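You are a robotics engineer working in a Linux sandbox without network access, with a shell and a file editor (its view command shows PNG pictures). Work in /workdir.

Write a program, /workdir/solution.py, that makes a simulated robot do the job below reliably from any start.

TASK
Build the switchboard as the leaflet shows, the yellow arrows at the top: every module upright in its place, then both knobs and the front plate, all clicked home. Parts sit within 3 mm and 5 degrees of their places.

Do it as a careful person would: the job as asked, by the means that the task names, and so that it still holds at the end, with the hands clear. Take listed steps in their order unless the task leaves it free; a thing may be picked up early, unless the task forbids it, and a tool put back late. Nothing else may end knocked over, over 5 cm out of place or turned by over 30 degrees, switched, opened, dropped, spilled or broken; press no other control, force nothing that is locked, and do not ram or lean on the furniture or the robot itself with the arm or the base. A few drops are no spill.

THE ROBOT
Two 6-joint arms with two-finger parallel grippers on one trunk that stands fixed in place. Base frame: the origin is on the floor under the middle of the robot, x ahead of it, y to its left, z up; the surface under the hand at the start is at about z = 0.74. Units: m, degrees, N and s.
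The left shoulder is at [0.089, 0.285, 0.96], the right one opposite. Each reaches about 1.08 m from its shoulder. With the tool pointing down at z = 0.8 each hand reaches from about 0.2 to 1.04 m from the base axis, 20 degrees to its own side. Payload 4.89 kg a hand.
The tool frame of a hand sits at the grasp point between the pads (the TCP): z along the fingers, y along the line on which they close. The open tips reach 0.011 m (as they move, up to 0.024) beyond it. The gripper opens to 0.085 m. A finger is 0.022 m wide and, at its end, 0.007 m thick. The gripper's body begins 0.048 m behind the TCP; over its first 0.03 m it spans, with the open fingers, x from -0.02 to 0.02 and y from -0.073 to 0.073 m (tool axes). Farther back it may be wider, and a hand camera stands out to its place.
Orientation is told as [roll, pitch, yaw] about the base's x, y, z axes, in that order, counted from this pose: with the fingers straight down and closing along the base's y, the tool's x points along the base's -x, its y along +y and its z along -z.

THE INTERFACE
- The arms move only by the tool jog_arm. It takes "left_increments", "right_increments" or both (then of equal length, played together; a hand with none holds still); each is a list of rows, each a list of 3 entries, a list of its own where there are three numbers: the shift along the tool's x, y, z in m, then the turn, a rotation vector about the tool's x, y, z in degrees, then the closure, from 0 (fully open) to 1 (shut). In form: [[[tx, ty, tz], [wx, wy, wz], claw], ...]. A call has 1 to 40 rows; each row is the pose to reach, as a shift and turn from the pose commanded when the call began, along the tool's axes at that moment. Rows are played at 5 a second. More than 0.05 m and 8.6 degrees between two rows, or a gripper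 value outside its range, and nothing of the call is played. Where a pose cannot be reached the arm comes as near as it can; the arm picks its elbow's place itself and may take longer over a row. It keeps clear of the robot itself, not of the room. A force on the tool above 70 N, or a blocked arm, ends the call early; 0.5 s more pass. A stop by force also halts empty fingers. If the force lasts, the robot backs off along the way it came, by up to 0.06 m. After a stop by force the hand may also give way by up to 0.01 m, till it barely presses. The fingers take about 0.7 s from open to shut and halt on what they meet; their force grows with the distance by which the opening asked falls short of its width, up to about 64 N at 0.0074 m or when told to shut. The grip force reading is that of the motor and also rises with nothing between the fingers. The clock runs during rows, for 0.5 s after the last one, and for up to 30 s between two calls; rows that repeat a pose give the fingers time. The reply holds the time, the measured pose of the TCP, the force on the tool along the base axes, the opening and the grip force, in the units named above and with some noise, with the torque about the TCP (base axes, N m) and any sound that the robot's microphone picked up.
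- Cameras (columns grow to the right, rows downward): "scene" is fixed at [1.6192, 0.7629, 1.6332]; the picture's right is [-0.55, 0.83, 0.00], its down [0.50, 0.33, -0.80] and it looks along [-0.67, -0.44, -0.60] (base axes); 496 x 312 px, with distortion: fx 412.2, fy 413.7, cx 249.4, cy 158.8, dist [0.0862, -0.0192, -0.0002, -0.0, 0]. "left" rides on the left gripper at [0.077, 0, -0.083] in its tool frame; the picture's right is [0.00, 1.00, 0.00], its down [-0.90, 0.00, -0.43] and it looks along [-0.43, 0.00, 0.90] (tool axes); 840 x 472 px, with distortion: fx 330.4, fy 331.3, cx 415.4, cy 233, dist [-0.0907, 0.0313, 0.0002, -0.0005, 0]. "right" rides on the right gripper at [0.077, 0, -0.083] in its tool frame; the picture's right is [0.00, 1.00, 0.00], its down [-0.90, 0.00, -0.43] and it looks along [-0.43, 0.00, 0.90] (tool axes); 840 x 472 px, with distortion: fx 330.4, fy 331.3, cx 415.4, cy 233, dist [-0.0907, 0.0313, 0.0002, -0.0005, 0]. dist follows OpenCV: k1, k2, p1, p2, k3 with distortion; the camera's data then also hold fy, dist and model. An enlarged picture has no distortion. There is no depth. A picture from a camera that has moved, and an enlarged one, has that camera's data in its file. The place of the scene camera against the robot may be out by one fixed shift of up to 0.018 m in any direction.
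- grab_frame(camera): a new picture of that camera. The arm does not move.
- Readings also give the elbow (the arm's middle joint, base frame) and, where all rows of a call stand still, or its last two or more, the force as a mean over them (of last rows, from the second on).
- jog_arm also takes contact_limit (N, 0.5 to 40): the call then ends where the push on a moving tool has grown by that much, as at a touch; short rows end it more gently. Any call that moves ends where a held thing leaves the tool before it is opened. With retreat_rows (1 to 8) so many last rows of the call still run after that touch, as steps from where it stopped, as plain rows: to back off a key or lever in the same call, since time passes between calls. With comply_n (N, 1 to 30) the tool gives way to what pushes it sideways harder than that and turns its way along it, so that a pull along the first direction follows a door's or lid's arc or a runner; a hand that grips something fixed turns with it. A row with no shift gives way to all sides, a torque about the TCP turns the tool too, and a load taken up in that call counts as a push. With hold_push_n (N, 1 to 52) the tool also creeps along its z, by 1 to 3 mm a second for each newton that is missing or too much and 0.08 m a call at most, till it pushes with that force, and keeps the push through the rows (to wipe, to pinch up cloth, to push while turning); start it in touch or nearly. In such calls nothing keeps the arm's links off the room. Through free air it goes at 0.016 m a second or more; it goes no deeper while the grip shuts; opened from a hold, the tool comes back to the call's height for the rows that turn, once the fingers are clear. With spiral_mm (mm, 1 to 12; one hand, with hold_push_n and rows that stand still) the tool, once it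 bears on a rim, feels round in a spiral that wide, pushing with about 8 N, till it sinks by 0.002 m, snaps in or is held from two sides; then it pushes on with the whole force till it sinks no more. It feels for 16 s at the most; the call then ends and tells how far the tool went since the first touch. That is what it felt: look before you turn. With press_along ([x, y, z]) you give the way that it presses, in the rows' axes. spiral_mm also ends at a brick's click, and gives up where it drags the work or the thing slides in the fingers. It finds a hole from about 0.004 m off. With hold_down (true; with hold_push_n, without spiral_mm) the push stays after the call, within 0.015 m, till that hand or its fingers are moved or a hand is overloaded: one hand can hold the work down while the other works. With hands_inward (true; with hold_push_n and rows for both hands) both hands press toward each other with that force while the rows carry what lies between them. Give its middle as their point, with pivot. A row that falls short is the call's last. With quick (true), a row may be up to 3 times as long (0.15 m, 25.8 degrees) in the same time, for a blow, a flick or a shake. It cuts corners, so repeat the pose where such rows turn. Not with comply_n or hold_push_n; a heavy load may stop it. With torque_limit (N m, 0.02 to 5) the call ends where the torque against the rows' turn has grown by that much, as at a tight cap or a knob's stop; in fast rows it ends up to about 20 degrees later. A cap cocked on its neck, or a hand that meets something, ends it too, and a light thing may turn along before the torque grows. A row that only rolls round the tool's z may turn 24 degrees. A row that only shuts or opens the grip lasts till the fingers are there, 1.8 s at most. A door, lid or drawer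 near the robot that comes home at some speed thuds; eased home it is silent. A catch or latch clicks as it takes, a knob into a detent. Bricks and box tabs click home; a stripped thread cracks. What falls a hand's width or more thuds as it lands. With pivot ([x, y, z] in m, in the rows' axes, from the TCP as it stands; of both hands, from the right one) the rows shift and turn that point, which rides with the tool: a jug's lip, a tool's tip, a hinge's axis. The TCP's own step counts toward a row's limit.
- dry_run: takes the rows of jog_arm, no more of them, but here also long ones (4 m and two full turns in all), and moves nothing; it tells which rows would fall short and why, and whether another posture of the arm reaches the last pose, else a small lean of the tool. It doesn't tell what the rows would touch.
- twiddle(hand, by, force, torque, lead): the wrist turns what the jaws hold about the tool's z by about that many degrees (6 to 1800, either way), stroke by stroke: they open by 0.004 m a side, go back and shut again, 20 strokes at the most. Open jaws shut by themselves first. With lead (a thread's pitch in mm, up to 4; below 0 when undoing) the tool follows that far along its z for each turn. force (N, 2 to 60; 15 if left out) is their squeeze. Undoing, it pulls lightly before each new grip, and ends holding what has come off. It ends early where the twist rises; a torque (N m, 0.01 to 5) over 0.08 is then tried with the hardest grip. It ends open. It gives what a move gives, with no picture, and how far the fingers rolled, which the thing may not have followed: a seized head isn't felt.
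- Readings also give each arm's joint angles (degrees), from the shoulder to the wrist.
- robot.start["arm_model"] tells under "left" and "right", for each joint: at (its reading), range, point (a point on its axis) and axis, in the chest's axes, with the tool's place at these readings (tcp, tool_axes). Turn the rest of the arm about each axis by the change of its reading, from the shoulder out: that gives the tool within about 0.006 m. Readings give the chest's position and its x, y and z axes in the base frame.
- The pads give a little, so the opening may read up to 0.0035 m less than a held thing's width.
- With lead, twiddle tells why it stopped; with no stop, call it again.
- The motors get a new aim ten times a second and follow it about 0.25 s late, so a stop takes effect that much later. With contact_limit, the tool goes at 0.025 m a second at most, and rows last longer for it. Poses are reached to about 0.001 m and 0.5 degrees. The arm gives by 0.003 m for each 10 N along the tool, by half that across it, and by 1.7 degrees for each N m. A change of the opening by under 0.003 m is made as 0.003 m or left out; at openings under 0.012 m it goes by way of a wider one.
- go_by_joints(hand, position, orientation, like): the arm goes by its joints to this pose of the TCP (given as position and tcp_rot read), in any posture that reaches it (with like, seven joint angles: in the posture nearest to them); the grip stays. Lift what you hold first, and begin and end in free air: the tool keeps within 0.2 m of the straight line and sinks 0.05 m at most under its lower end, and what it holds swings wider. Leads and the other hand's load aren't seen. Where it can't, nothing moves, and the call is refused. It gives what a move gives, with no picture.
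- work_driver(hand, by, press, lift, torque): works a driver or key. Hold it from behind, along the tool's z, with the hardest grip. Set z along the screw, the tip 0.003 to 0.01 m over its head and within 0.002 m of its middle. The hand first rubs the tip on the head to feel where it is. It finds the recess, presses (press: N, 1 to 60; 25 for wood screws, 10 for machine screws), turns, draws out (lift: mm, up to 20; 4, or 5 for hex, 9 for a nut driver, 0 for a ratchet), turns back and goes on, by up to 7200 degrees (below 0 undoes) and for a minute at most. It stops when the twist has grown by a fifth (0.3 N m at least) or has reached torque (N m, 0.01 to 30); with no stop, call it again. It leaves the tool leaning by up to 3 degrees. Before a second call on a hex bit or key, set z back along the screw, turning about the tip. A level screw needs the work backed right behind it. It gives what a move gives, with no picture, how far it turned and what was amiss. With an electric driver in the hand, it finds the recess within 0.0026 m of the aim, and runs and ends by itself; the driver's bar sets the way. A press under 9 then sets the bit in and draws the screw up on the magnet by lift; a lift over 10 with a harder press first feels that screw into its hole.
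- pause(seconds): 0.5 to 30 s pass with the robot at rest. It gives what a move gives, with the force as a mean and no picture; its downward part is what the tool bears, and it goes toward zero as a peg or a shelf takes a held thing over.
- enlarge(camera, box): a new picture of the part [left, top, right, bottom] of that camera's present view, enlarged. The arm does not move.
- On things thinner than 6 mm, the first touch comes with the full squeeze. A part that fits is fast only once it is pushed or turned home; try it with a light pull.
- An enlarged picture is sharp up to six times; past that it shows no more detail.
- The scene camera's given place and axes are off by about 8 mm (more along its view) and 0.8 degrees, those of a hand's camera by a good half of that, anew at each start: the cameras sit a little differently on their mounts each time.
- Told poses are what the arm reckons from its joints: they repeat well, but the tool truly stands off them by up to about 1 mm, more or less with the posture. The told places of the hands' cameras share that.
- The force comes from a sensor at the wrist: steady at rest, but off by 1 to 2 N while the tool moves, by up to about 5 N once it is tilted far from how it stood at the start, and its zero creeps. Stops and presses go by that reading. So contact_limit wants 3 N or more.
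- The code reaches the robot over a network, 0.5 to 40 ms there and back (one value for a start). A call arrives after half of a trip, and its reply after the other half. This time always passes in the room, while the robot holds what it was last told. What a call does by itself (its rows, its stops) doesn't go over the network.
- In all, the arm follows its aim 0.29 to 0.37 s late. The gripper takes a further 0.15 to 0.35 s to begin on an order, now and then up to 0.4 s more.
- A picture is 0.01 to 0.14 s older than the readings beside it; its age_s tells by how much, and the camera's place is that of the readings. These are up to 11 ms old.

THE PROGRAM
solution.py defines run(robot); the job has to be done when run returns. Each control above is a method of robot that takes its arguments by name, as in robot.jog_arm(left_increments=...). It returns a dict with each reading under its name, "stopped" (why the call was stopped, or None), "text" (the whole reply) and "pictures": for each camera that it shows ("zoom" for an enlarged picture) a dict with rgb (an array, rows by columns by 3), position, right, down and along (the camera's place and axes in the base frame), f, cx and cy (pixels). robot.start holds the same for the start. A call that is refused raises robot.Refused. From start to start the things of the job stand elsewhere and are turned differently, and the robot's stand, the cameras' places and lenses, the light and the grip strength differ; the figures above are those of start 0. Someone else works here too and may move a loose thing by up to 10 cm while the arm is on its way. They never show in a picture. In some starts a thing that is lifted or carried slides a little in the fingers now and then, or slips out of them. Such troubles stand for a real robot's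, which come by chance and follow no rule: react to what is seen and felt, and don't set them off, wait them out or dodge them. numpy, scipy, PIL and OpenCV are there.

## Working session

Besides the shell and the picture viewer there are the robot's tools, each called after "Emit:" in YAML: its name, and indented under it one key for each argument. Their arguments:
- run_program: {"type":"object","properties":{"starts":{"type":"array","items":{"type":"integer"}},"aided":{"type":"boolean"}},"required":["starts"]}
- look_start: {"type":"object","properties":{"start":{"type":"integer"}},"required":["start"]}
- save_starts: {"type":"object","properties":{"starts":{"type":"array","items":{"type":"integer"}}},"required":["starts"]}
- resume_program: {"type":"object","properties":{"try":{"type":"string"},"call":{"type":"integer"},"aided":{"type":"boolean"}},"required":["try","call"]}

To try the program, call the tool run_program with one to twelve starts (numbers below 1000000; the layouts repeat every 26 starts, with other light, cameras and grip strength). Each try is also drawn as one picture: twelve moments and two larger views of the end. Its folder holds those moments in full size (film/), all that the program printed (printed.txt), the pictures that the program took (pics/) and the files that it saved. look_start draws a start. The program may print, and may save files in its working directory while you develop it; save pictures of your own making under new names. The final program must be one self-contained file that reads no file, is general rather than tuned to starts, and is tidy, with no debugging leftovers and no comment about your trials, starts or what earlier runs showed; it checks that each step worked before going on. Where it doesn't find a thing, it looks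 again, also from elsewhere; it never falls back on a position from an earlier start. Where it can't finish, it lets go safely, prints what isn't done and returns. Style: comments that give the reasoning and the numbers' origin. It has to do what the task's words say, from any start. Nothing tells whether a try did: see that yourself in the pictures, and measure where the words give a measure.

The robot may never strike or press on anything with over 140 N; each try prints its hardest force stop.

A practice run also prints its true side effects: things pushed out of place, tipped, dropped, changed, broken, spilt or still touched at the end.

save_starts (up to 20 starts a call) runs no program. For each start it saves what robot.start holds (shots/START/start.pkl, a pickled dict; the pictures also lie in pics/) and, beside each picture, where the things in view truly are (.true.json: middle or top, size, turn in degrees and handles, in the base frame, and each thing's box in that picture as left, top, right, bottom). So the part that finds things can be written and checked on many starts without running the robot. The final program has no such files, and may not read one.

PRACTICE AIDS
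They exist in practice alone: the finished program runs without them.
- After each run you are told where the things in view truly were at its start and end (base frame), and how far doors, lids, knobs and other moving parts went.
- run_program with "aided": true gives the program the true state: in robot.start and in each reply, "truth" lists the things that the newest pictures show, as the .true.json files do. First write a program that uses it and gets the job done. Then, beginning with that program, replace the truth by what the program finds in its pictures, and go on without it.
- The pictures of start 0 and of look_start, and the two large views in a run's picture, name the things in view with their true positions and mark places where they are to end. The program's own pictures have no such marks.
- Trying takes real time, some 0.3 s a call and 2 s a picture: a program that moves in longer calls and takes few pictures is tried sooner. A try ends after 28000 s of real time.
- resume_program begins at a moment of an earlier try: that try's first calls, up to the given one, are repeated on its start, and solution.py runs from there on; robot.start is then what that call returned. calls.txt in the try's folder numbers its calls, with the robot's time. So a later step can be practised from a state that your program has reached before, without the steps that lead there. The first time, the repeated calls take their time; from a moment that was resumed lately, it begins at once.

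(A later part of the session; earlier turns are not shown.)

```bash
cd /workdir && cat src/p3_vision.py src/p4_arm.py
```

```text
# ---------------------------------------------------------------- vision

def tones(rgb):
    """Brightness and two hues on a log scale; the 20 keeps the grain of dark pixels small."""
    r, g, b = np.moveaxis(np.log(np.asarray(rgb, np.float32) + 20), -1, 0)
    return np.stack([(r + g + b) / 3, r - g, g - b], -1)


def wood_colour(rgb):
    """The median colour of the light, orange pixels, or None where there are few."""
    pixels = cv2.resize(rgb, None, fx=0.2, fy=0.2, interpolation=cv2.INTER_AREA).reshape(-1, 3).astype(float)
    light, red, yellow = tones(pixels).T
    wood = (red > 0.04) & (red < 0.36) & (yellow > 0.17) & (yellow < 0.6) & (light > 4.45)
    if wood.mean() < 0.04:
        return None
    wood &= light > np.percentile(light[wood], 30)
    return np.median(pixels[wood], 0)


class View:
    """An enlarged (so undistorted) picture, its camera, and what of the hand is in the way."""

    def __init__(self, picture, mount, wood, tool, gap):
        u, _, v = np.linalg.svd(np.column_stack([picture[k] for k in ("right", "down", "along")]))
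        self.told = pose(picture["position"], u @ v)
        self.camera = self.told @ mount
        self.f, self.centre = picture["f"], np.array([picture["cx"], picture["cy"]])
        self.rgb, self.tool, self.hand = picture["rgb"], tool, [(hand_shape(gap), tool)]
        self.size = np.array(self.rgb.shape[1::-1])
        own = wood_colour(self.rgb)
        self.wood = wood if own is None else own
        rgb = cv2.GaussianBlur(self.rgb.astype(np.float32), (0, 0), 0.8) * (WOOD / self.wood).astype(np.float32)
        self.roots = 16 * np.sqrt(rgb + 4)  # so that edges between dark faces count too
        self.tones = tones(rgb)
        light, red, yellow = np.moveaxis(self.tones - tones(WOOD), -1, 0)
        # Shadows make the wood much darker, but hardly change its hue.
        self.woodiness = np.exp(-0.5 * ((light / np.where(light > 0, 0.16, 0.42)) ** 2
                                        + (red / 0.055) ** 2 + (yellow / 0.075) ** 2))
        self.ground = np.log(STRAY + self.woodiness).astype(np.float32)

    @property
    def eye(self):
        return self.camera[:3, 3]

    def project(self, points, camera=None):
        camera = self.camera if camera is None else camera
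        q = (points - camera[:3, 3]) @ camera[:3, :3]
        return q[..., :2] / np.maximum(q[..., 2:], 0.01) * self.f + self.centre

    def pixels(self):
        return np.dstack(np.meshgrid(*map(np.arange, self.size)))

    def on_plane(self, pixels, z):
        flat = (np.asarray(pixels, float) - self.centre) / self.f
        rays = np.concatenate([flat, np.ones_like(flat[..., :1])], -1) @ self.camera[:3, :3].T
        return self.eye + rays * (z - self.eye[2]) / np.minimum(rays[..., 2:], -0.05)

    def framed(self, points, border=2):
        uv = self.project(points)
        return ((uv > border) & (uv < self.size - 1 - border)).all(-1)

    def clear(self, points, others=()):
        """Which points are in the picture and not behind the hand or the given (shape, pose) pairs."""
        seen = self.framed(points)
        for shape, T in self.hand + list(others):
            if seen.any():
                back = inv(T)
                seen[seen] = ~shape.hides(apply(back, points[seen]), apply(back, self.eye))
        return seen

    def outline(self, things, grow=0):
        """The pixels that (shape, pose) pairs cover, grown by so many pixels."""
        mask = np.zeros(self.size[::-1], np.uint8)
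        for shape, T in things:
            for hull in shape.hulls:
                points = apply(T, hull)
                if ((points - self.eye) @ self.camera[:3, 2]).max() > 0.02:
                    cv2.fillConvexPoly(mask, cv2.convexHull(self.project(points).round().astype(np.int32)), 1)
        return cv2.dilate(mask, np.ones((2 * grow + 1,) * 2, np.uint8)) > 0

    def draw(self, things, bench):
        """What each pixel would show of the hand, the things or the bench: a number for the surface, and its depth."""
        rays = np.dstack([(self.pixels() - self.centre) / self.f, np.ones(self.size[::-1])])
        depth = (bench - self.eye[2]) / np.minimum(rays @ self.camera[2, :3], -0.05)
        surfaces = np.zeros(depth.shape, int)
        for shape, T in self.hand + things:
            for face, paint in shape.faces:
                face = apply(T, face)
                corners = (face - self.eye) @ self.camera[:3, :3]
                normal = unit_normal(corners)
                if normal @ corners[0] < -MM and corners[:, 2].min() > 0.01:
                    outline = self.project(face).round().astype(np.int32)
                    at = np.nonzero(cv2.fillConvexPoly(np.zeros(depth.shape, np.uint8), outline, 1))
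                    z = normal @ corners[0] / np.minimum(rays[at] @ normal, -1e-6)
                    nearer = z < depth[at] + MM  # marks come after the faces that they are on
                    at = at[0][nearer], at[1][nearer]
                    surfaces[at] = 2 * [*PAINTS, None].index(paint) + 1 + (unit_normal(face)[2] > 0.7)
                    depth[at] = z[nearer]
        return surfaces, depth

    def edges(self, points, along, reach):
        """Looks across each edge, `reach` pixels either way: the pixel found, the way across, a weight."""
        uv = self.project(points)
        tangent = self.project(points + 0.1 * MM * along) - uv
        tangent /= norm(tangent, axis=1, keepdims=True) + 1e-12
        across = tangent[:, ::-1] * [1, -1]
        steps = np.arange(-reach - 1, reach + 2)
        grid = (uv[:, None, None] + steps[:, None, None] * across[:, None, None]
                + np.array([-2, 0, 2])[:, None] * tangent[:, None, None]).astype(np.float32).reshape(len(uv), -1, 2)
        profile = cv2.remap(self.roots, grid[..., 0], grid[..., 1], cv2.INTER_LINEAR,
                            borderMode=cv2.BORDER_REPLICATE).reshape(len(uv), len(steps), 3, 3).mean(2)
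        slope = norm(profile[:, 2:] - profile[:, :-2], axis=2) / 2
        before, here, after, steps = slope[:, :-2], slope[:, 1:-1], slope[:, 2:], steps[2:-2]
        merit = (here >= before) * (here >= after) * np.minimum(here, 15) * np.exp(-(steps / reach) ** 2)
        best = (np.arange(len(uv)), merit.argmax(1))
        bend = np.minimum(before[best] - 2 * here[best] + after[best], -1e-6)
        offset = steps[best[1]] + np.clip(0.5 * (before[best] - after[best]) / bend, -0.5, 0.5)
        weight = (merit[best] > 0) * (here[best] > 2) * np.minimum(here[best] / 8, 1)
        return uv + offset[:, None] * across, across, weight


STRAY = 0.012  # the likelihood of a colour that is neither wood nor the expected paint
TONE_SPREAD = np.array([0.15, 0.06, 0.07])  # how far a paint's tones vary with the light
SIDE_LIGHT = np.array([0.58, 0.54, 0.48])  # upright faces are dimmer, and lit warmly by the bench


def commonness(views, surfaces=0):
    """For each picture, the log of how usual each pixel's colour is among all pixels of the same surface."""
    cells = np.clip((np.array([view.tones for view in views]) - [3, -1, -1]) / TONE_SPREAD * 2, 0, 63).astype(int)
    cells, usual = cells @ [4096, 64, 1], np.zeros(cells.shape[:3], np.float32)
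    for surface in np.unique(surfaces):
        own = np.broadcast_to(np.equal(surfaces, surface), cells.shape)
        shares = np.bincount(cells[own], minlength=64 ** 3).reshape(64, 64, 64) / own.sum()
        usual[own] = gaussian_filter(shares, 2).ravel()[cells[own]] * (8 * np.pi) ** 1.5  # a kernel of height 1
    return np.log(STRAY + usual)


def colour_evidence(view, at, paints, up, ground):
    """The log odds that pixels show these paints, on faces that look up so far, and not the ground."""
    expected = tones(paints * (SIDE_LIGHT + (1 - SIDE_LIGHT) * up))
    spread = ((1 + 0.6 * (1 - up)) * TONE_SPREAD + 0.2 * abs(expected) * [0, 1, 1]).astype(np.float32)
    match = np.log(0.5) - 0.5 * (((view.tones[at] - expected) / spread) ** 2).sum(-1)
    # A wrong colour counts against it only so far, and most where the bench shows through.
    return np.maximum(match - ground[at], np.log(0.15 * STRAY) - view.ground[at])


def likeness(shape, T, view, others=(), shifts=None, count=None):
    """How much better the shape at T explains the colours than the bare bench does.

    Returns the evidence summed over the seen skin, and that skin's area (both in mm^2);
    with shifts, one sum for each shift of T, taken from `count` points.
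    """
    eye = apply(inv(T), view.eye)
    rays = eye - shape.skin
    facing = (rays * shape.normals).sum(1) / norm(rays, axis=1)
    pick = shape.order[facing[shape.order] > 0.05]
    every, pick = len(pick) / max(1, len(pick[:count])), pick[:count]
    pick = pick[~shape.hides(shape.skin[pick], eye)]
    if shifts is None:
        pick = pick[view.clear(apply(T, shape.skin[pick]), others)]
    weights = shape.areas[pick] * facing[pick] * every / MM ** 2 * np.where(shape.marked[pick], 2, 1)
    uv = view.project(apply(T, shape.skin[pick])[None] + (0 if shifts is None else shifts[:, None])).round().astype(int)
    at = np.clip(uv[..., 1], 0, view.size[1] - 1), np.clip(uv[..., 0], 0, view.size[0] - 1)
    up = np.clip(shape.normals[pick] @ T[2, :3], -0.5, 1)[:, None]
    evidence = colour_evidence(view, at, shape.paints[pick], up, view.ground) * ((uv >= 0) & (uv < view.size)).all(-1)
    return (evidence[0] if shifts is None else evidence) @ weights, weights.sum()


def seen_edges(shape, T, view, others, reach):
    """Which of the shape's edge points are in view, with what View.edges finds for them."""
    points = apply(T, shape.rim)
    seen = view.clear(points, [(shape, T)] + list(others))
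    if not seen.any():
        return seen, np.zeros((0, 2)), np.zeros((0, 2)), np.zeros(0)
    pixels = int(np.clip(reach * view.f / norm(points[seen].mean(0) - view.eye), 3, 60))
    return (seen, *view.edges(points[seen], shape.rim_along[seen] @ T[:3, :3].T, pixels))


FLAT = np.array([1, 1, 0, 0, 0, 1.0])  # a thing that rests on a known height: x, y and turn are free
MOUNT_PLAY = np.array([5 * MM] * 3 + [0.01] * 3)  # the task's figure for how a hand's camera sits


def fit(shape, T, views, others=(), free=FLAT, reaches=(4, 2.5, 1.5, 0.8, 0.6), axes=np.eye(3), mount=np.zeros(6)):
    """Moves the shape's edges onto the pictures' edges.

    `free` says how far (m, rad) the pose may stray along and about `axes`, `mount` the same for the
    camera on the hand (the views are then corrected), `reaches` (mm) how far edges are sought in
    each round. Returns the pose and the share of edge points that then agree.
    """
    frame, cameras = pose(apply(T, shape.middle), axes), [view.camera for view in views]
    local, spread = inv(frame) @ T, np.concatenate([free, mount])
    placed = lambda x: frame @ twist(x[:6]) @ local
    x, loose, share = np.zeros(12), np.flatnonzero(spread), 0.0
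    for reach in reaches:
        found = [seen_edges(shape, placed(x), view, others, reach * MM) for view in views]
        found = [(shape.rim[seen], *rest) for seen, *rest in found]
        weights = np.concatenate([f[3] for f in found])
        if (weights > 0).sum() < 12:
            return placed(x), 0.0
        scale = np.concatenate([norm(apply(placed(x), f[0]) - view.eye, axis=1) / view.f for f, view in zip(found, views)])

        def misses(x):
            now, error = placed(x), twist(x[6:])
            return scale * np.concatenate([((view.project(apply(now, points), camera @ error) - pixels) * across).sum(1)
                                           for view, camera, (points, pixels, across, _) in zip(views, cameras, found)])

        for _ in range(3):
            miss = misses(x)
            slopes = np.column_stack([(misses(x + 1e-5 * np.eye(12)[k]) - miss) / 1e-5 for k in loose])
            # Neighbouring points err alike, so each counts as if it were only good to 1 mm.
            w = weights / (1 + (miss / np.maximum(0.25 * reach * MM, 0.5 * scale)) ** 2) / MM ** 2
            prior = 1 / spread[loose] ** 2
            x[loose] -= np.linalg.solve(slopes.T * w @ slopes + np.diag(prior), slopes.T * w @ miss + prior * x[loose])
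        share = np.mean((weights > 0) & (abs(misses(x)) < np.maximum(0.5 * MM, 1.2 * scale)))
        for view, camera in zip(views, cameras):
            view.camera = camera @ twist(x[6:])
    return placed(x), share


def any_pose(shape, views, depths, middles, turns, random):
    """Seeks a shape by its colours, starting from many poses (middles and turns). Returns the best few found.

    The best of the poses each climb by random steps that get ever smaller. `depths` tell what hides it.
    """
    pick = shape.order[:120]
    paints, which = np.unique(shape.paints[pick], axis=0, return_inverse=True)
    weights = shape.areas[pick] * np.where(shape.marked[pick], 2, 1) / MM ** 2
    evidence = [np.array([[colour_evidence(view, ..., paint, up, view.ground) for up in (0, 0.5, 1)] for paint in paints])
                for view in views]

    def scores(middles, turns):
        back = turns.as_matrix().transpose(0, 2, 1)
        points, normals = (shape.skin[pick] - shape.middle) @ back + middles[:, None], shape.normals[pick] @ back
        up, total = np.clip(2 * normals[..., 2], 0, 2).round().astype(int), 0
        for view, pictures, depth in zip(views, evidence, depths):
            rays, uv = points - view.eye, view.project(points).round().astype(int)
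            u, v = np.moveaxis(np.clip(uv, 0, view.size - 1), -1, 0)
            seen = (u == uv[..., 0]) & (v == uv[..., 1]) & (rays @ view.camera[:3, 2] < depth[v, u] + 2 * MM)
            facing = np.maximum(0, -(rays * normals).sum(2) / norm(rays, axis=2))
            total = total + (pictures[which.ravel(), up, v, u] * facing * seen) @ weights
        return total

    def climb(middles, turns, count=60, steps=30):
        rated = np.concatenate([scores(middles[k:k + 2000], turns[k:k + 2000]) for k in range(0, len(middles), 2000)])
        best = np.argsort(-rated)[:count]
        for size in np.geomspace(8 * MM, 0.7 * MM, 14):
            best, moves = np.repeat(best, steps), random.normal(0, size, (2, count * steps, 3))
            moves[:, ::steps] = 0
            middles, turns = middles[best] + moves[0], Rotation.from_rotvec(moves[1] / shape.high[1]) * turns[best]
            rated = scores(middles, turns)
            best = rated.reshape(count, steps).argmax(1) + steps * np.arange(count)
        best = best[np.argsort(-rated[best])]
        return middles[best], turns[best]

    # Once the place is known, all the turns are tried again there, since a part looks much the same in several.
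    place = climb(middles, turns)[0][0]
    middles, turns = climb(place + random.normal(0, 2 * MM, (4000, 3)), turns[:4000])
    found = []
    for middle, R in zip(middles, turns.as_matrix()):
        T = pose(middle, R) @ pose(-shape.middle)
        if all(angle_between(T, other) > 12 for other in found):
            found.append(T)
    return found[:8]


# ---------------------------------------------------------------- the arm

OPEN = 85 * MM


def tip_reach(gap):
    """How far the fingertips stand beyond the TCP: they swing on a 57 mm link."""
    return 24 * MM - (57 * MM - np.sqrt((57 * MM) ** 2 - (gap / 2 - 6 * MM) ** 2))


def closure(gap):
    return float(np.clip(1 - gap / OPEN, 0, 1))


def finger_blocks(gap):
    """The fingers and their links as blocks in the tool's frame (mm), measured in side views."""
    tip, y = tip_reach(gap) / MM, gap / 2 / MM
    blocks = []
    for side in (1, -1):
        for half, inner, outer, front, back in [(11, y, y + 7, tip, tip - 38), (11, y + 7, y + 13.5, tip - 6, tip - 38),
                                                (19, y - 4, y + 32, tip - 37, -48)]:
            blocks.append(block(-half, half, *sorted([side * inner, side * outer]), back, front))
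    return blocks


def hand_shape(gap):
    """What of the hand its own camera sees."""
    return Shape(finger_blocks(gap) + [block(-20, 20, -75, 75, -70, -47)])


def lattice(solid, spacing):
    """Points on the outside of a block, its corners among them."""
    low, high = solid[0].min(0), solid[1].max(0)
    axes = [np.linspace(a, b, int((b - a) / spacing) + 2) for a, b in zip(low, high)]
    grid = np.stack(np.meshgrid(*axes), -1).reshape(-1, 3)
    return grid[((grid == low) | (grid == high)).any(1)] * MM


@lru_cache(maxsize=None)
def hand_points(gap_mm):
    """The whole hand: fingers, knuckles, body, the camera and the block opposite to it."""
    rest = [block(-20, 20, -75, 75, -98, -47), block(-38, 38, -38, 38, -200, -98),
            block(38, 97, -20, 20, -110, -80), block(-55, -32, -18, 18, -118, -79)]
    fingers = [lattice(b, 5 if b[1][0, 0] > -15 else 10) for b in finger_blocks(gap_mm * MM)]
    return np.vstack(fingers + [lattice(b, 16) for b in rest])


class Reach:
    """Closed-form joint angles of the left arm, with its lengths from the arm model."""
    # Joint angles that keep the arm inside its ranges, off its singular postures and off itself.
    LOW = np.array([-120, -60, 12, 35, 22, -173])
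    HIGH = np.array([120, 100, 152, 230, 150, 173])

    def __init__(self, start):
        model = start["arm_model"]["left"]
        axes, origin = np.array(start["chest axes"]), np.array(start["chest position"])
        base, shoulder, _, elbow, wrist1, wrist2, _ = np.array(model["point"]) @ axes + origin
        tcp = np.array(model["tcp"]) @ axes + origin
        across, along = np.array(model["axis"])[[1, 5]] @ axes
        down = np.array(model["tool_axes"])[2] @ axes
        self.base = base
        self.upper = norm(np.cross(elbow - shoulder, across))
        self.fore = norm(np.cross(wrist1 - elbow, across))
        self.side = (wrist2 - base) @ across
        self.wrist = (tcp - wrist2) @ along
        self.hand = (tcp - wrist2) @ down

    def solve(self, T):
        """The joint angles, and points along the wrist and forearm."""
        x, z = T[:3, 0], T[:3, 2]
        wrist3 = T[:3, 3] - self.hand * z
        w = wrist3 - self.base
        phi = np.arctan2(w[1], w[0]) - np.arcsin(np.clip(self.side / norm(w[:2]), -1, 1))
        out, across = np.array([np.cos(phi), np.sin(phi), 0]), np.array([-np.sin(phi), np.cos(phi), 0])
        lean = np.arctan2(z @ out, z[2]) % (2 * np.pi) - np.pi / 2
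        link = np.sin(lean) * out + np.cos(lean) * UP
        w = w - self.wrist * link
        r, h = w @ out, w[2]
        bend = (r * r + h * h - self.upper ** 2 - self.fore ** 2) / (2 * self.upper * self.fore)
        elbow = np.arccos(np.clip(bend, -1, 1))
        shoulder = np.arctan2(r, h) - np.arctan2(self.fore * np.sin(elbow), self.upper + self.fore * bend)
        q = np.degrees([-phi, shoulder, elbow, shoulder + elbow + np.pi / 2 - lean,
                        np.arccos(-z @ across), np.arctan2(np.cross(link, x) @ z, -link @ x)])
        wrist2 = wrist3 - self.wrist * link
        wrist1 = wrist2 - self.side * across
        forearm = self.base + self.upper * (np.sin(shoulder) * out + np.cos(shoulder) * UP) - wrist1
        return q, np.array([wrist3, wrist2, wrist1, wrist1 + 0.25 * forearm, wrist1 + 0.5 * forearm])

    def margin(self, T):
        """Degrees left to the nearest joint limit; below 0 where the pose is out of reach."""
        q, points = self.solve(T)
        if norm((points[0] - self.base)[:2]) < 0.15:  # the wrist can't come so near the first axis
            return -90.0
        return min((q - self.LOW).min(), (self.HIGH - q).min())

    def spin_between(self, A, B):
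        """The turn about the vertical from A to B that keeps the last joint within its range."""
        qa, qb = self.solve(A)[0], self.solve(B)[0]
        rough = (qb[5] - qb[0]) - (qa[5] - qa[0])
        return rough + wrap(hand_yaw(B) - hand_yaw(A) - rough)


class Arm:
    def __init__(self, robot, side):
        self.robot, self.side = robot, side
        self.clicks = 0  # how many have been heard
        self.read(robot.start)
        self.aim, self.opening = self.pose.copy(), OPEN

    def listen(self, reply):
        self.clicks += any("snap" in line or "click" in line for line in reply["text"].splitlines() if "heard" in line)

    def read(self, reply):
        get = lambda name: np.array(reply[f"{self.side}_{name}"])
        self.reply = reply
        self.listen(reply)
        self.pose = pose(get("position"), turn("xyz", get("tcp_rot")) @ DOWN)
        self.gap, self.squeeze = float(get("finger_gap")), float(get("grip_force"))

    def play(self, poses, opening=None, **options):
        """Plays poses as rows. Returns why the call was stopped, or None."""
        if opening is not None:
            self.opening = opening
        while poses:
            batch, poses = poses[:40], poses[40:]
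            steps = [inv(self.aim) @ T for T in batch]
            rows = [[S[:3, 3].tolist(), Rotation.from_matrix(S[:3, :3]).as_rotvec(degrees=True).tolist(),
                     closure(self.opening)] for S in steps]
            self.read(self.robot.jog_arm(**{f"{self.side}_increments": rows}, **options))
            self.aim = batch[-1]
            stopped = self.reply["stopped"]
            if stopped or options or not poses:
                self.aim = self.pose.copy()
            if stopped:
                return stopped
        return None

    def line(self, A, B, step=0.04, spin=None):
        """Poses from A to B, at most `step` and 8 degrees apart."""
        a, b = hand_yaw(A), hand_yaw(B)
        if spin is None:
            spin = wrap(b - a)
        lean_a, lean_b = turn("z", -a) @ A[:3, :3], turn("z", -b) @ B[:3, :3]
        lean = Rotation.from_matrix(lean_b @ lean_a.T).as_rotvec()
        way = B[:3, 3] - A[:3, 3]
        n = int(max(norm(way) / step, np.hypot(spin, np.degrees(norm(lean))) / 7.5)) + 1
        return [pose(A[:3, 3] + t * way,
                     turn("z", a + t * spin) @ Rotation.from_rotvec(t * lean).as_matrix() @ lean_a)
                for t in np.arange(1, n + 1) / n]

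    def move(self, T, opening=None, step=0.04, rest=1, **options):
        return self.play(self.line(self.aim, T, step) + [T] * rest, opening, **options)
```

```bash
cd /workdir && cat src/p5_world.py src/p6_hand.py
```

```text
# ---------------------------------------------------------------- what is where

CELL = 4 * MM
LEFT_SHOULDER = np.array([0.089, 0.285])
GRID = np.stack(np.meshgrid(np.arange(0.1, 1.45, CELL), np.arange(-0.45, 0.85, CELL), indexing="ij"), -1)
# Rooms that the hand keeps out of: the whole box, the plate's stand (between its battens), the leaflet with its prop.
BOX_ROOM = Shape([block(-86, 86, -104, 104, 0, BOX_TOP)])
BOX_FLOOR = Shape([block(-80, 80, -98, 98, 0, 3, "steel")])
STAND_ROOM = Shape([block(-96, 96, -114, 114, 0, BATTENS - 10)])
LEAFLET_ROOM = Shape([(oblong(-212, 212, -3, 190, -4), oblong(-212, 212, 150, 190, 266), None)])


def round_kernel(radius):
    return cv2.getStructuringElement(cv2.MORPH_ELLIPSE, (2 * max(1, int(radius)) + 1,) * 2)


def from_above(view, picture, z):
    """The picture's values on the cells of GRID, as if all that it shows lay at the height z."""
    corners = np.float32([[0, 0], [1, 0], [1, 1], [0, 1]] * view.size)
    cells = (view.on_plane(corners, z)[:, :2] - GRID[0, 0]) / CELL
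    warp = cv2.getPerspectiveTransform(corners, np.float32(cells[:, ::-1]))
    return cv2.warpPerspective(np.float32(picture), warp, GRID.shape[1::-1])


class Part:
    def __init__(self, kind, T):
        self.kind, self.shape, self.T = kind, SHAPES[kind], T
        self.round, self.flat = kind.endswith("knob"), self.shape is PLATE
        self.astray = False  # it fell, and doesn't simply rest on the bench
        self.match = self.share = 0.0  # colour evidence for each mm^2, and the share of its edges that were seen

    @property
    def middle(self):
        return apply(self.T, self.shape.middle)

    @property
    def upright(self):
        return self.T[2, 2] > 0.97


RESTS = {(kind, side): shape.resting(down) for kind, shape in SHAPES.items()
         for side, down in {"foot": -UP, "side": X, "end": Y, "face": UP + 0.3 * Y}.items()}
ALL_RESTS = [(kind, side) for kind, side in RESTS
             if SHAPES[kind] is not PLATE and not (kind.endswith("knob") and side in ("end", "face"))]
USUAL_RESTS = [(kind, side) for kind, side in ALL_RESTS
               if side == "foot" or side == "side" and SHAPES[kind].high[0] < 11.5 * MM]


def rested(kind, side, yaw, place):
    """The pose of a part that lies on that side, with its middle over `place` (which has the ground's height)."""
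    R, height = RESTS[kind, side]
    return pose(place + height * UP, turn("z", yaw) @ R) @ pose(-SHAPES[kind].middle)


def judge(part, views, others, reaches):
    """Fits a part to pictures. Returns the evidence for it, and notes how well it matches."""
    free = FLAT * [1, 1, 1, 1, 1, not (part.round and part.upright)]
    if part.astray:  # one picture can't tell how far off it is, so it may only correct what several have told
        free = np.repeat([0.01, 0.3] if len(views) > 1 else [0.5 * MM, 0.01], 3)
    part.T, part.share = fit(part.shape, part.T, views, others, free, reaches)
    evidence, area = np.sum([likeness(part.shape, part.T, view, others) for view in views], 0)
    part.match = evidence / max(area, 150)
    return evidence + 2.0 * area * (part.share - 0.65)


def face_right(part, view, others):
    """Of the turns that leave a module's outline the same, keeps the one that its marks bear out."""
    step = 180 if part.shape.high[0] < 15 * MM else 90
    part.T = max((spun(part.T, a) for a in range(0, 360, step)), key=lambda T: likeness(part.shape, T, view, others)[0])


def recognise(view, places, others, rests):
    """The part and pose that best explain the picture, with its middle over one of the places; or None."""
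    start, tries = places.mean(0), []
    for kind, side in rests:
        span = 360 if side != "foot" else 1 if kind.endswith("knob") else 180
        found = []
        for yaw in range(0, span, 15):
            T = rested(kind, side, yaw, start)
            evidence, _ = likeness(SHAPES[kind], T, view, shifts=places - start, count=110)
            found.append((evidence.max(), kind, side, shifted(T, places[evidence.argmax()] - start)))
        tries += sorted(found, key=first, reverse=True)[:3]
    tries.sort(key=first, reverse=True)
    best, best_evidence = None, 0
    for evidence, kind, side, T in tries[:12]:
        if evidence > 0.45 * tries[0][0] > 0:
            part = Part(kind, T)
            judge(part, [view], others, (5, 4, 2.5))
            if not part.round:
                face_right(part, view, others)
            evidence = judge(part, [view], others, (2, 1.2, 0.8)) * (1 if (kind, side) in USUAL_RESTS else 0.8)
            if evidence > best_evidence and part.match > 0.9 and part.share > 0.3:
                best, best_evidence = part, evidence
    return best


class World:
    def __init__(self):
        self.bench = 0.74  # the task's figure, until the fingers have felt it
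        self.top = np.zeros(GRID.shape[:2], bool)  # the cells of GRID that are bench
        self.box = self.stand = self.leaflet = None
        self.loose, self.fitted = [], []  # a fitted part's pose is in the box's frame

    def board(self):
        """The box with what is fitted in it, in its own frame."""
        return [(BOX, np.eye(4))] + [(part.shape, part.T) for part in self.fitted]

    def surroundings(self, without=None):
        things = [(shape, T) for shape, T in [(STAND_ROOM, self.stand), (LEAFLET_ROOM, self.leaflet)] if T is not None]
        return things + [(part.shape, part.T) for part in self.loose if part is not without]

    def things(self, without=None):
        return self.surroundings(without) + [(shape, self.box @ T) for shape, T in self.board() if self.box is not None]

    def on_bench(self, points, margin=0.0):
        top = cv2.erode(self.top.astype(np.uint8), round_kernel(margin / CELL)) > 0 if margin else self.top
        cells = np.round((points[..., :2] - GRID[0, 0]) / CELL).astype(int)
        cells = np.clip(cells, 0, np.array(GRID.shape[:2]) - 1)
        return top[cells[..., 0], cells[..., 1]]

    def map_bench(self, views):
        """The bench is where wood is seen, with the gaps that things on it leave closed."""
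        wood = sum(from_above(view, (view.woodiness > 0.25) & ~view.outline(view.hand, 4), self.bench) for view in views)
        wood = cv2.morphologyEx((wood > 0.5).astype(np.uint8), cv2.MORPH_OPEN, round_kernel(2))
        _, labels, stats, _ = cv2.connectedComponentsWithStats(cv2.dilate(wood, round_kernel(3)))
        wood &= labels == 1 + np.argmax(stats[1:, cv2.CC_STAT_AREA])
        wood = cv2.morphologyEx(np.pad(wood, 40), cv2.MORPH_CLOSE, round_kernel(0.14 / CELL))[40:-40, 40:-40]
        self.top = cv2.erode(wood, round_kernel(2)) > 0

    def search(self, shape, rest, views, known):
        """Finds a large flat thing anywhere on the bench, by its colours first and then by its edges.

        `rest` is its pose over the point of the bench that it stands on, `known` are things that it can't be.
        Returns the share of its edges that were seen, and its pose.
        """
        grounds = [np.where(view.outline(known), 0, ground) for view, ground in zip(views, commonness(views))]
        if shape is BOX:  # it is as grey as the floor, so over the bench all that isn't wood speaks for it
            grounds = [np.where(self.on_bench(view.on_plane(view.pixels(), self.bench)), view.ground, ground)
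                       for view, ground in zip(views, grounds)]
        pick, pad = shape.order[:400], int(0.3 / CELL)

        @lru_cache(maxsize=None)
        def pictures(paint):
            return [colour_evidence(view, ..., np.array(paint), rest[2, 2], ground) * ~view.outline(view.hand, 4)
                    for view, ground in zip(views, grounds)]

        @lru_cache(maxsize=None)
        def layer(paint, height):
            return np.pad(sum(from_above(view, picture, self.bench + height)
                              for view, picture in zip(views, pictures(paint))), pad)

        points = apply(rest, shape.skin[pick])
        layers = [layer(tuple(paint), round(z / CELL) * CELL) for paint, z in zip(shape.paints[pick], points[:, 2])]
        weights = shape.areas[pick] * np.where(shape.marked[pick], 2, 1) / MM ** 2
        near = cv2.dilate(self.top.astype(np.uint8), round_kernel(0.04 / CELL))
        tries = []
        for yaw in range(0, 360, 3):
            evidence = np.zeros(near.shape, np.float32)
            cells = (points @ turn("z", yaw).T / CELL).round().astype(int) + pad
            for (i, j, _), weight, values in zip(cells, weights, layers):
                cv2.scaleAdd(values[i:i + near.shape[0], j:j + near.shape[1]], weight, evidence, evidence)
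            _, best, _, (j, i) = cv2.minMaxLoc(evidence, near)
            tries.append((best, pose([*GRID[i, j], self.bench], turn("z", yaw))))
        evidence, T = max(tries, key=first)
        T, share = fit(shape, T @ rest, views, reaches=(8, 5, 3))
        return share * (evidence > 0), T

    def find_box(self, views):
        share, T = self.search(BOX, np.eye(4), views, [])
        if share < 0.15:
            raise Trouble("the box isn't to be seen")
        self.box = T

    def find_leaflet(self, views):
        share, T = self.search(LEAFLET, LEAFLET_REST, views, [(BOX_ROOM, self.box)])
        if share < 0.15:
            raise Trouble("the leaflet isn't to be seen")
        self.leaflet = T @ inv(LEAFLET_REST)

    def find_plate(self, views):
        """Seeks the plate on its battens, else on the bench."""
        self.loose = [part for part in self.loose if not part.flat]
        for height in (BATTENS, 0):
            share, T = self.search(PLATE, pose(height * MM * UP), views, [(LEAFLET_ROOM, self.leaflet), (BOX_ROOM, self.box)])
            print('plate', height, share, T[:3, 3])
            if share > 0.5:
                self.loose.append(Part("front plate", T))
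                if height and self.stand is None:
                    self.stand = raised(T, -BATTENS * MM)
                return

    def find_astray(self, kind, views, spot):
        """Seeks a part in any pose within 12 cm of a spot: on the box, in it, or leaning on something."""
        things, random, count = self.things(), np.random.default_rng(0), 20000
        surfaces, depths = zip(*[view.draw(things + [(BOX_FLOOR, self.box)], self.bench) for view in views])
        views = [copy(view) for view in views]
        for view, ground in zip(views, commonness(views, surfaces)):
            view.ground = ground
        middles = [*spot[:2], self.bench] + random.uniform([-0.12, -0.12, 0.005], [0.12, 0.12, 0.085], (count, 3))
        turns = Rotation.from_quat(random.normal(size=(count, 4)))
        if SHAPES[kind] is PLATE:  # nothing on the bench is high enough to tilt it much
            turns = Rotation.from_euler("xyz", random.normal(size=(count, 3)) * [0.15, 0.15, 10])
        parts = [Part(kind, T) for T in any_pose(SHAPES[kind], views, depths, middles, turns, random)]
        for part in parts:
            part.astray = True
        part = max(parts, key=lambda part: judge(part, views, things, (3, 2, 1.2, 0.8)))
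        print('astray', kind, part.middle, part.T[2, :3], round(part.match, 2), round(part.share, 2))
        if part.match > 0.2 and part.share > 0.55:
            self.loose.append(part)

    def follow_box(self, view, reaches=(4, 2.5, 1.5, 0.8, 0.6)):
        """Measures the box where it is thought to be, as each push shifts it a little. Returns whether it is there."""
        board, others = Group(self.board()), self.surroundings()
        T, _ = fit(board, self.box, [view], others, FLAT, reaches)
        # A box that was moved along its rows would leave half of the edges in place, so both directions must agree.
        seen, _, _, weights = seen_edges(board, T, view, others, 0.6 * MM)
        shares = [(weights[along] > 0).sum() / max(along.sum(), 20) for along in abs(board.rim_along[seen, :2].T) > 0.9]
        print('box', np.round(shares, 2), (T - self.box)[:2, 3] * 1e3, round(wrap(heading(T[:, 0]) - heading(self.box[:, 0])), 2))
        if min(shares) > 0.6:
            self.box = T
        return min(shares) > 0.6

    def blobs(self, view):
        """Patches on the bench, wholly in view, that are neither wood nor a known thing; as places under them."""
        ground = view.on_plane(view.pixels(), self.bench + 15 * MM)
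        per_mm = view.f * MM / norm(view.on_plane(view.size / 2, self.bench) - view.eye)
        known = view.outline(self.things() + [(BOX_ROOM, self.box)] + view.hand, int(4 * per_mm))
        strange = (view.woodiness < 0.01) & self.on_bench(ground) & ~known
        strange &= norm(ground[..., :2] - LEFT_SHOULDER, axis=2) < 1.15  # nothing farther off can be picked up
        strange = cv2.morphologyEx(strange.astype(np.uint8), cv2.MORPH_OPEN, round_kernel(2.5 * per_mm))
        strange = cv2.morphologyEx(strange, cv2.MORPH_CLOSE, round_kernel(3 * per_mm))
        count, labels = cv2.connectedComponents(strange)
        cut = np.concatenate([labels[0], labels[-1], labels[:, 0], labels[:, -1]])
        for k in np.setdiff1d(np.arange(1, count), cut):
            cells = np.unique(np.round(ground[labels == k][::3, :2] / CELL), axis=0)
            if 15 <= len(cells) < 1500:  # the smallest part covers 28 cells
                yield np.column_stack([cells * CELL, np.full(len(cells), self.bench)])

    def in_plain_view(self, part, view, others):
        points = apply(part.T, part.shape.skin[part.shape.order[:60]])
        return view.framed(points, 3).all() and view.clear(points, others).mean() > 0.7

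    def admit(self, part, view):
        """Adds a part that was seen well and that takes up no other thing's room."""
        others = self.things()
        if part and self.in_plain_view(part, view, others) and all(
                shape.depth(apply(inv(T), part.middle[None]))[0] > 6 * MM for shape, T in others + [(BOX_ROOM, self.box)]):
            self.loose.append(part)
            return True
        return False

    def observe(self, view):
        """Brings the list of small loose parts up to date with a picture."""
        for part in list(self.loose):
            others = self.things(without=part)
            if not (part.flat or part.astray) and self.in_plain_view(part, view, others):
                judge(part, [view], others, (4, 3, 2, 1.2, 0.8))
                if part.match < 0.6:
                    self.loose.remove(part)
        tried, more = [], True
        while more:  # parts that touch in the picture make one patch; they are found one after the other
            more = False
            for places in self.blobs(view):
                if not any(np.array_equal(places, t) for t in tried):
                    tried.append(places)
                    more |= any(self.admit(recognise(view, places, self.things(), rests), view)
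                                for rests in (USUAL_RESTS, ALL_RESTS))

    def confirm(self, part, view):
        """Makes out afresh, in a close picture, what lies where the part is thought to be. Returns it or None."""
        self.loose.remove(part)
        if part.flat or part.astray:
            judge(part, [view], self.things(), (2.5, 1.5, 0.8) if part.astray else (6, 4, 2.5, 1.5, 0.8))
            print('seen', part.kind, part.share, part.match)
            if part.share < 0.45:
                return None
            self.loose.append(part)
            return part
        places = np.pad(GRID[:5, :5].reshape(-1, 2) - GRID[2, 2], [(0, 0), (0, 1)]) + [*part.middle[:2], self.bench]
        found = recognise(view, places, self.things(), ALL_RESTS)
        return found if self.admit(found, view) else None


# ---------------------------------------------------------------- the hand

# Parts of the hand camera's picture: all above the fingers, and the same with what they hold.
AHEAD, WITH_FINGERS = [160, 0, 670, 288], [135, 50, 695, 365]
SIGHT = turn("y", -12) @ UP  # the middle of AHEAD, in the tool's axes
EYE = np.array([0.077, 0, -0.083])
HOME = np.array([0.62, 0.32, 1.0])  # in the middle of the arm's reach
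ARM_RADIUS = 0.065
STAND_OFF = 0.085  # from here the camera sees a part past the fingers
CARRY = 0.075  # a load lifted so far clears the box and all that is fitted in it
SQUEEZE = 6 * MM  # an opening so much under a part's width holds it with about 40 N
# How a part may sit off between the pads: freely in their plane, hardly at all across it.
IN_HAND = np.array([3 * MM, 0.5 * MM, 3 * MM, 0.01, 0.1, 0.02])


def with_tips_at(point, R, gap):
    """The hand's pose that has the lower edge of its fingertips at a point."""
    lean = R[2, 0] if abs(R[2, 0]) > 0.05 else 0
    return pose(point - R @ [-11 * MM * np.sign(lean), 0, tip_reach(gap)], R)


class Hand:
    """The left hand and its camera, moving clear of what is known to be on the bench."""

    def __init__(self, robot, world):
        self.robot, self.world, self.arm, self.reach = robot, world, Arm(robot, "left"), Reach(robot.start)
        self.mount, self.wood = np.eye(4), WOOD
        self.held = None  # a part, with its pose in the tool's frame

    def look(self, box=AHEAD):
        reply = self.robot.enlarge(camera="left", box=box)
        self.arm.listen(reply)
        return View(reply["pictures"]["zoom"], self.mount, self.wood, self.arm.pose, self.arm.gap)

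    def look_at_load(self):
        """Measures how the load sits in the fingers. Returns the picture, and whether that worked."""
        load, view = self.held, self.look(WITH_FINGERS)

        def measured(slide=(0, 0), tilt=0):
            guess = pose([slide[0] * MM, 0, slide[1] * MM]) @ pose(load.middle, turn("y", tilt)) @ pose(-load.middle)
            T, share = fit(load.shape, view.tool @ guess @ load.T, [view], (), IN_HAND, (4, 2.5, 1.5, 0.8, 0.5), view.tool[:3, :3])
            return share, T

        share, T = measured()
        if share < 0.8:  # it may have slid
            share, T = max([(share, T)] + [measured((x, z), tilt) for x in (-6, 0, 6) for z in (-4, 0, 4, 8)
                                           for tilt in (-12, 0, 12)], key=first)
        d = inv(view.tool) @ T @ inv(load.T)
        print('held', load.kind, round(share, 2), (apply(d, load.middle) - load.middle) * 1e3, Rotation.from_matrix(d[:3, :3]).as_rotvec(degrees=True))
        if share > 0.6:
            load.T = inv(view.tool) @ T
        view.hand.append((load.shape, view.tool @ load.T))
        return view, share > 0.6

    def room(self, T, gap, things, load=None):
        """The least distance (up to 3 cm) of hand, load and wrist from the things; below 0 if out of reach."""
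        if self.reach.margin(T) < 0:
            return -1.0
        points = hand_points(round(gap / MM))
        if load:
            points = np.vstack([points, apply(load.T, load.shape.rim[::3])])
        points, joints = apply(T, points), self.reach.solve(T)[1]
        least = min(0.03, joints[:, 2].min() - ARM_RADIUS - self.world.bench)
        least = min(least, 3 * (points[:, 2].min() - self.world.bench))  # the bench's height is well known
        for shape, place in things:
            corners = apply(place, shape.corners)
            near = points[((points > corners.min(0) - least) & (points < corners.max(0) + least)).all(1)]
            if len(near):
                least = min(least, shape.depth(apply(inv(place), near)).min())
            if corners[:, 2].max() > joints[:, 2].min() - ARM_RADIUS - least:
                least = min(least, shape.depth(apply(inv(place), joints)).min() - ARM_RADIUS)
        return least

    def go(self, T, opening=None):
        """Goes to a pose in free air: straight, else higher up, else by way of the middle of the reach."""
        arm, things = self.arm, self.world.things()
        gap = max(arm.gap, opening or 0)
        need = min(0.012, *[max(0, self.room(end, gap, things, self.held) - MM) for end in (arm.aim, T)])
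        for via in ([], [pose(HOME, arm.aim[:3, :3])], [pose(HOME, DOWN)]):
            for before, after in [(0, 0), (0.05, 0.05), (0.12, 0), (0, 0.12), (0.12, 0.12), (0.2, 0.2)]:
                stops = [arm.aim, raised(arm.aim, before), *via, raised(T, after), T]
                legs = [arm.line(a, b, spin=self.reach.spin_between(a, b)) for a, b in zip(stops, stops[1:])
                        if not np.allclose(a, b)]
                if all(self.room(P, gap, things, self.held) >= need for leg in legs for P in leg):
                    return self.check(arm.play([P for leg in legs for P in leg + leg[-1:]] + [T], opening))
        raise Trouble("no clear way for the hand")

    def check(self, stopped):
        if stopped:
            raise Trouble(stopped)

    def settle(self, T, within):
        """The arm turns in steps of 0.5 degrees and stops up to 1 mm off; this goes on until the load is near."""
        arm, point = self.arm, self.held.middle if self.held else np.zeros(3)
        self.check(arm.move(T))
        for tries in range(6):
            off = Rotation.from_matrix(T[:3, :3] @ arm.pose[:3, :3].T).as_rotvec(degrees=True)
            steps = np.round(off / [1.2, 1.2, 0.6]) if self.held and self.held.flat else np.zeros(3)
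            R = Rotation.from_rotvec(0.5 * steps, degrees=True).as_matrix() @ arm.pose[:3, :3]
            better = pose(apply(T, point) - R @ point, R)
            if not steps.any() and abs(better - arm.pose)[:2, 3].max() < within:
                break
            self.check(arm.move(better, rest=0))
        print('settled', tries, off, (better - arm.pose)[:2, 3] * 1e3)

    def viewpoints(self, target, distance, yaws=range(-180, 180, 30), pitches=(0, -15, 15, -30, -45)):
        """Clear poses that have the target in the middle of the picture, the nearest first."""
        things, found = self.world.things(), []
        for yaw in yaws:
            for pitch in pitches:
                R = hand_axes(yaw, pitch)
                T = pose(target - R @ (EYE + distance * SIGHT), R)
                if self.reach.margin(T) > 3:
                    found.append((abs(self.reach.spin_between(self.arm.aim, T)) + 4 * abs(pitch), T))
        for _, T in sorted(found, key=first):
            hidden = self.world.leaflet is not None and LEAFLET_ROOM.hides(
                *[apply(inv(self.world.leaflet), p) for p in (target[None], apply(T, EYE))])[0]
            if not hidden and self.room(T, self.arm.gap, things) > 0.02:
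                yield T

    def look_at(self, target, distance, count=1, **directions):
        """Pictures of the target from the nearest viewpoints, at least 15 cm apart; fewer where there aren't so many."""
        views = []
        for _ in range(count):
            for T in self.viewpoints(target, distance, **directions):
                if all(norm(apply(T, EYE) - view.eye) > 0.15 for view in views):
                    self.go(T)
                    views.append(self.look())
                    break
        return views

    def over(self, point, gap, yaws):
        """The pose, least tilted and turned, that has the fingertips 6 mm over a point and room around them."""
        things = self.world.things()
        for pitch in (0, -10, 10, -20, 20, -30, 30, -40, 40):
            for yaw in sorted(yaws, key=lambda yaw: abs(wrap(yaw - hand_yaw(self.arm.aim)))):
                T = with_tips_at(point + 6 * MM * UP, hand_axes(yaw, pitch), gap)
                if all(self.room(raised(T, by), gap, things) > 2 * MM for by in (0, 0.05)):
                    return T
        raise Trouble("no room for the fingertips")

    def lowest(self):
        """The height of the fingertips' lower edge."""
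        return apply(self.arm.pose, hand_points(round(self.arm.opening / MM)))[:, 2].min()

    def withdraw(self, T):
        """After a push the arm's aim lies deeper than the hand, so this goes on until the hand is there."""
        for _ in range(3):
            self.check(self.arm.move(T))
            if norm(self.arm.pose[:3, 3] - T[:3, 3]) < 3 * MM:
                return
        raise Trouble("the hand doesn't come free")

    def holds(self):
        """Fingers that have reached the opening asked have nothing between them."""
        return self.arm.gap > self.arm.opening + 2 * MM

    def let_go(self, opening):
        for _ in range(3):
            self.arm.play([self.arm.aim], opening)
            if self.arm.gap > opening - 2.5 * MM:
                self.held = None
                return
        raise Trouble("the fingers don't open")

    def push_down(self, **options):
        """Presses with 50 N, more than the 45 N that a push fit may need."""
        self.arm.play([self.arm.aim] * 9, hold_push_n=50, press_along=(-self.arm.aim[2, :3]).tolist(), **options)

    def touch(self, way, limit=4):
        """Feels its way along a shift. Returns whether it met something."""
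        stopped = self.arm.move(shifted(self.arm.aim, way), step=0.004, contact_limit=limit)
        if self.held and not self.holds():
            raise Trouble(f"the {self.held.kind} slipped out")
        return bool(stopped)
```

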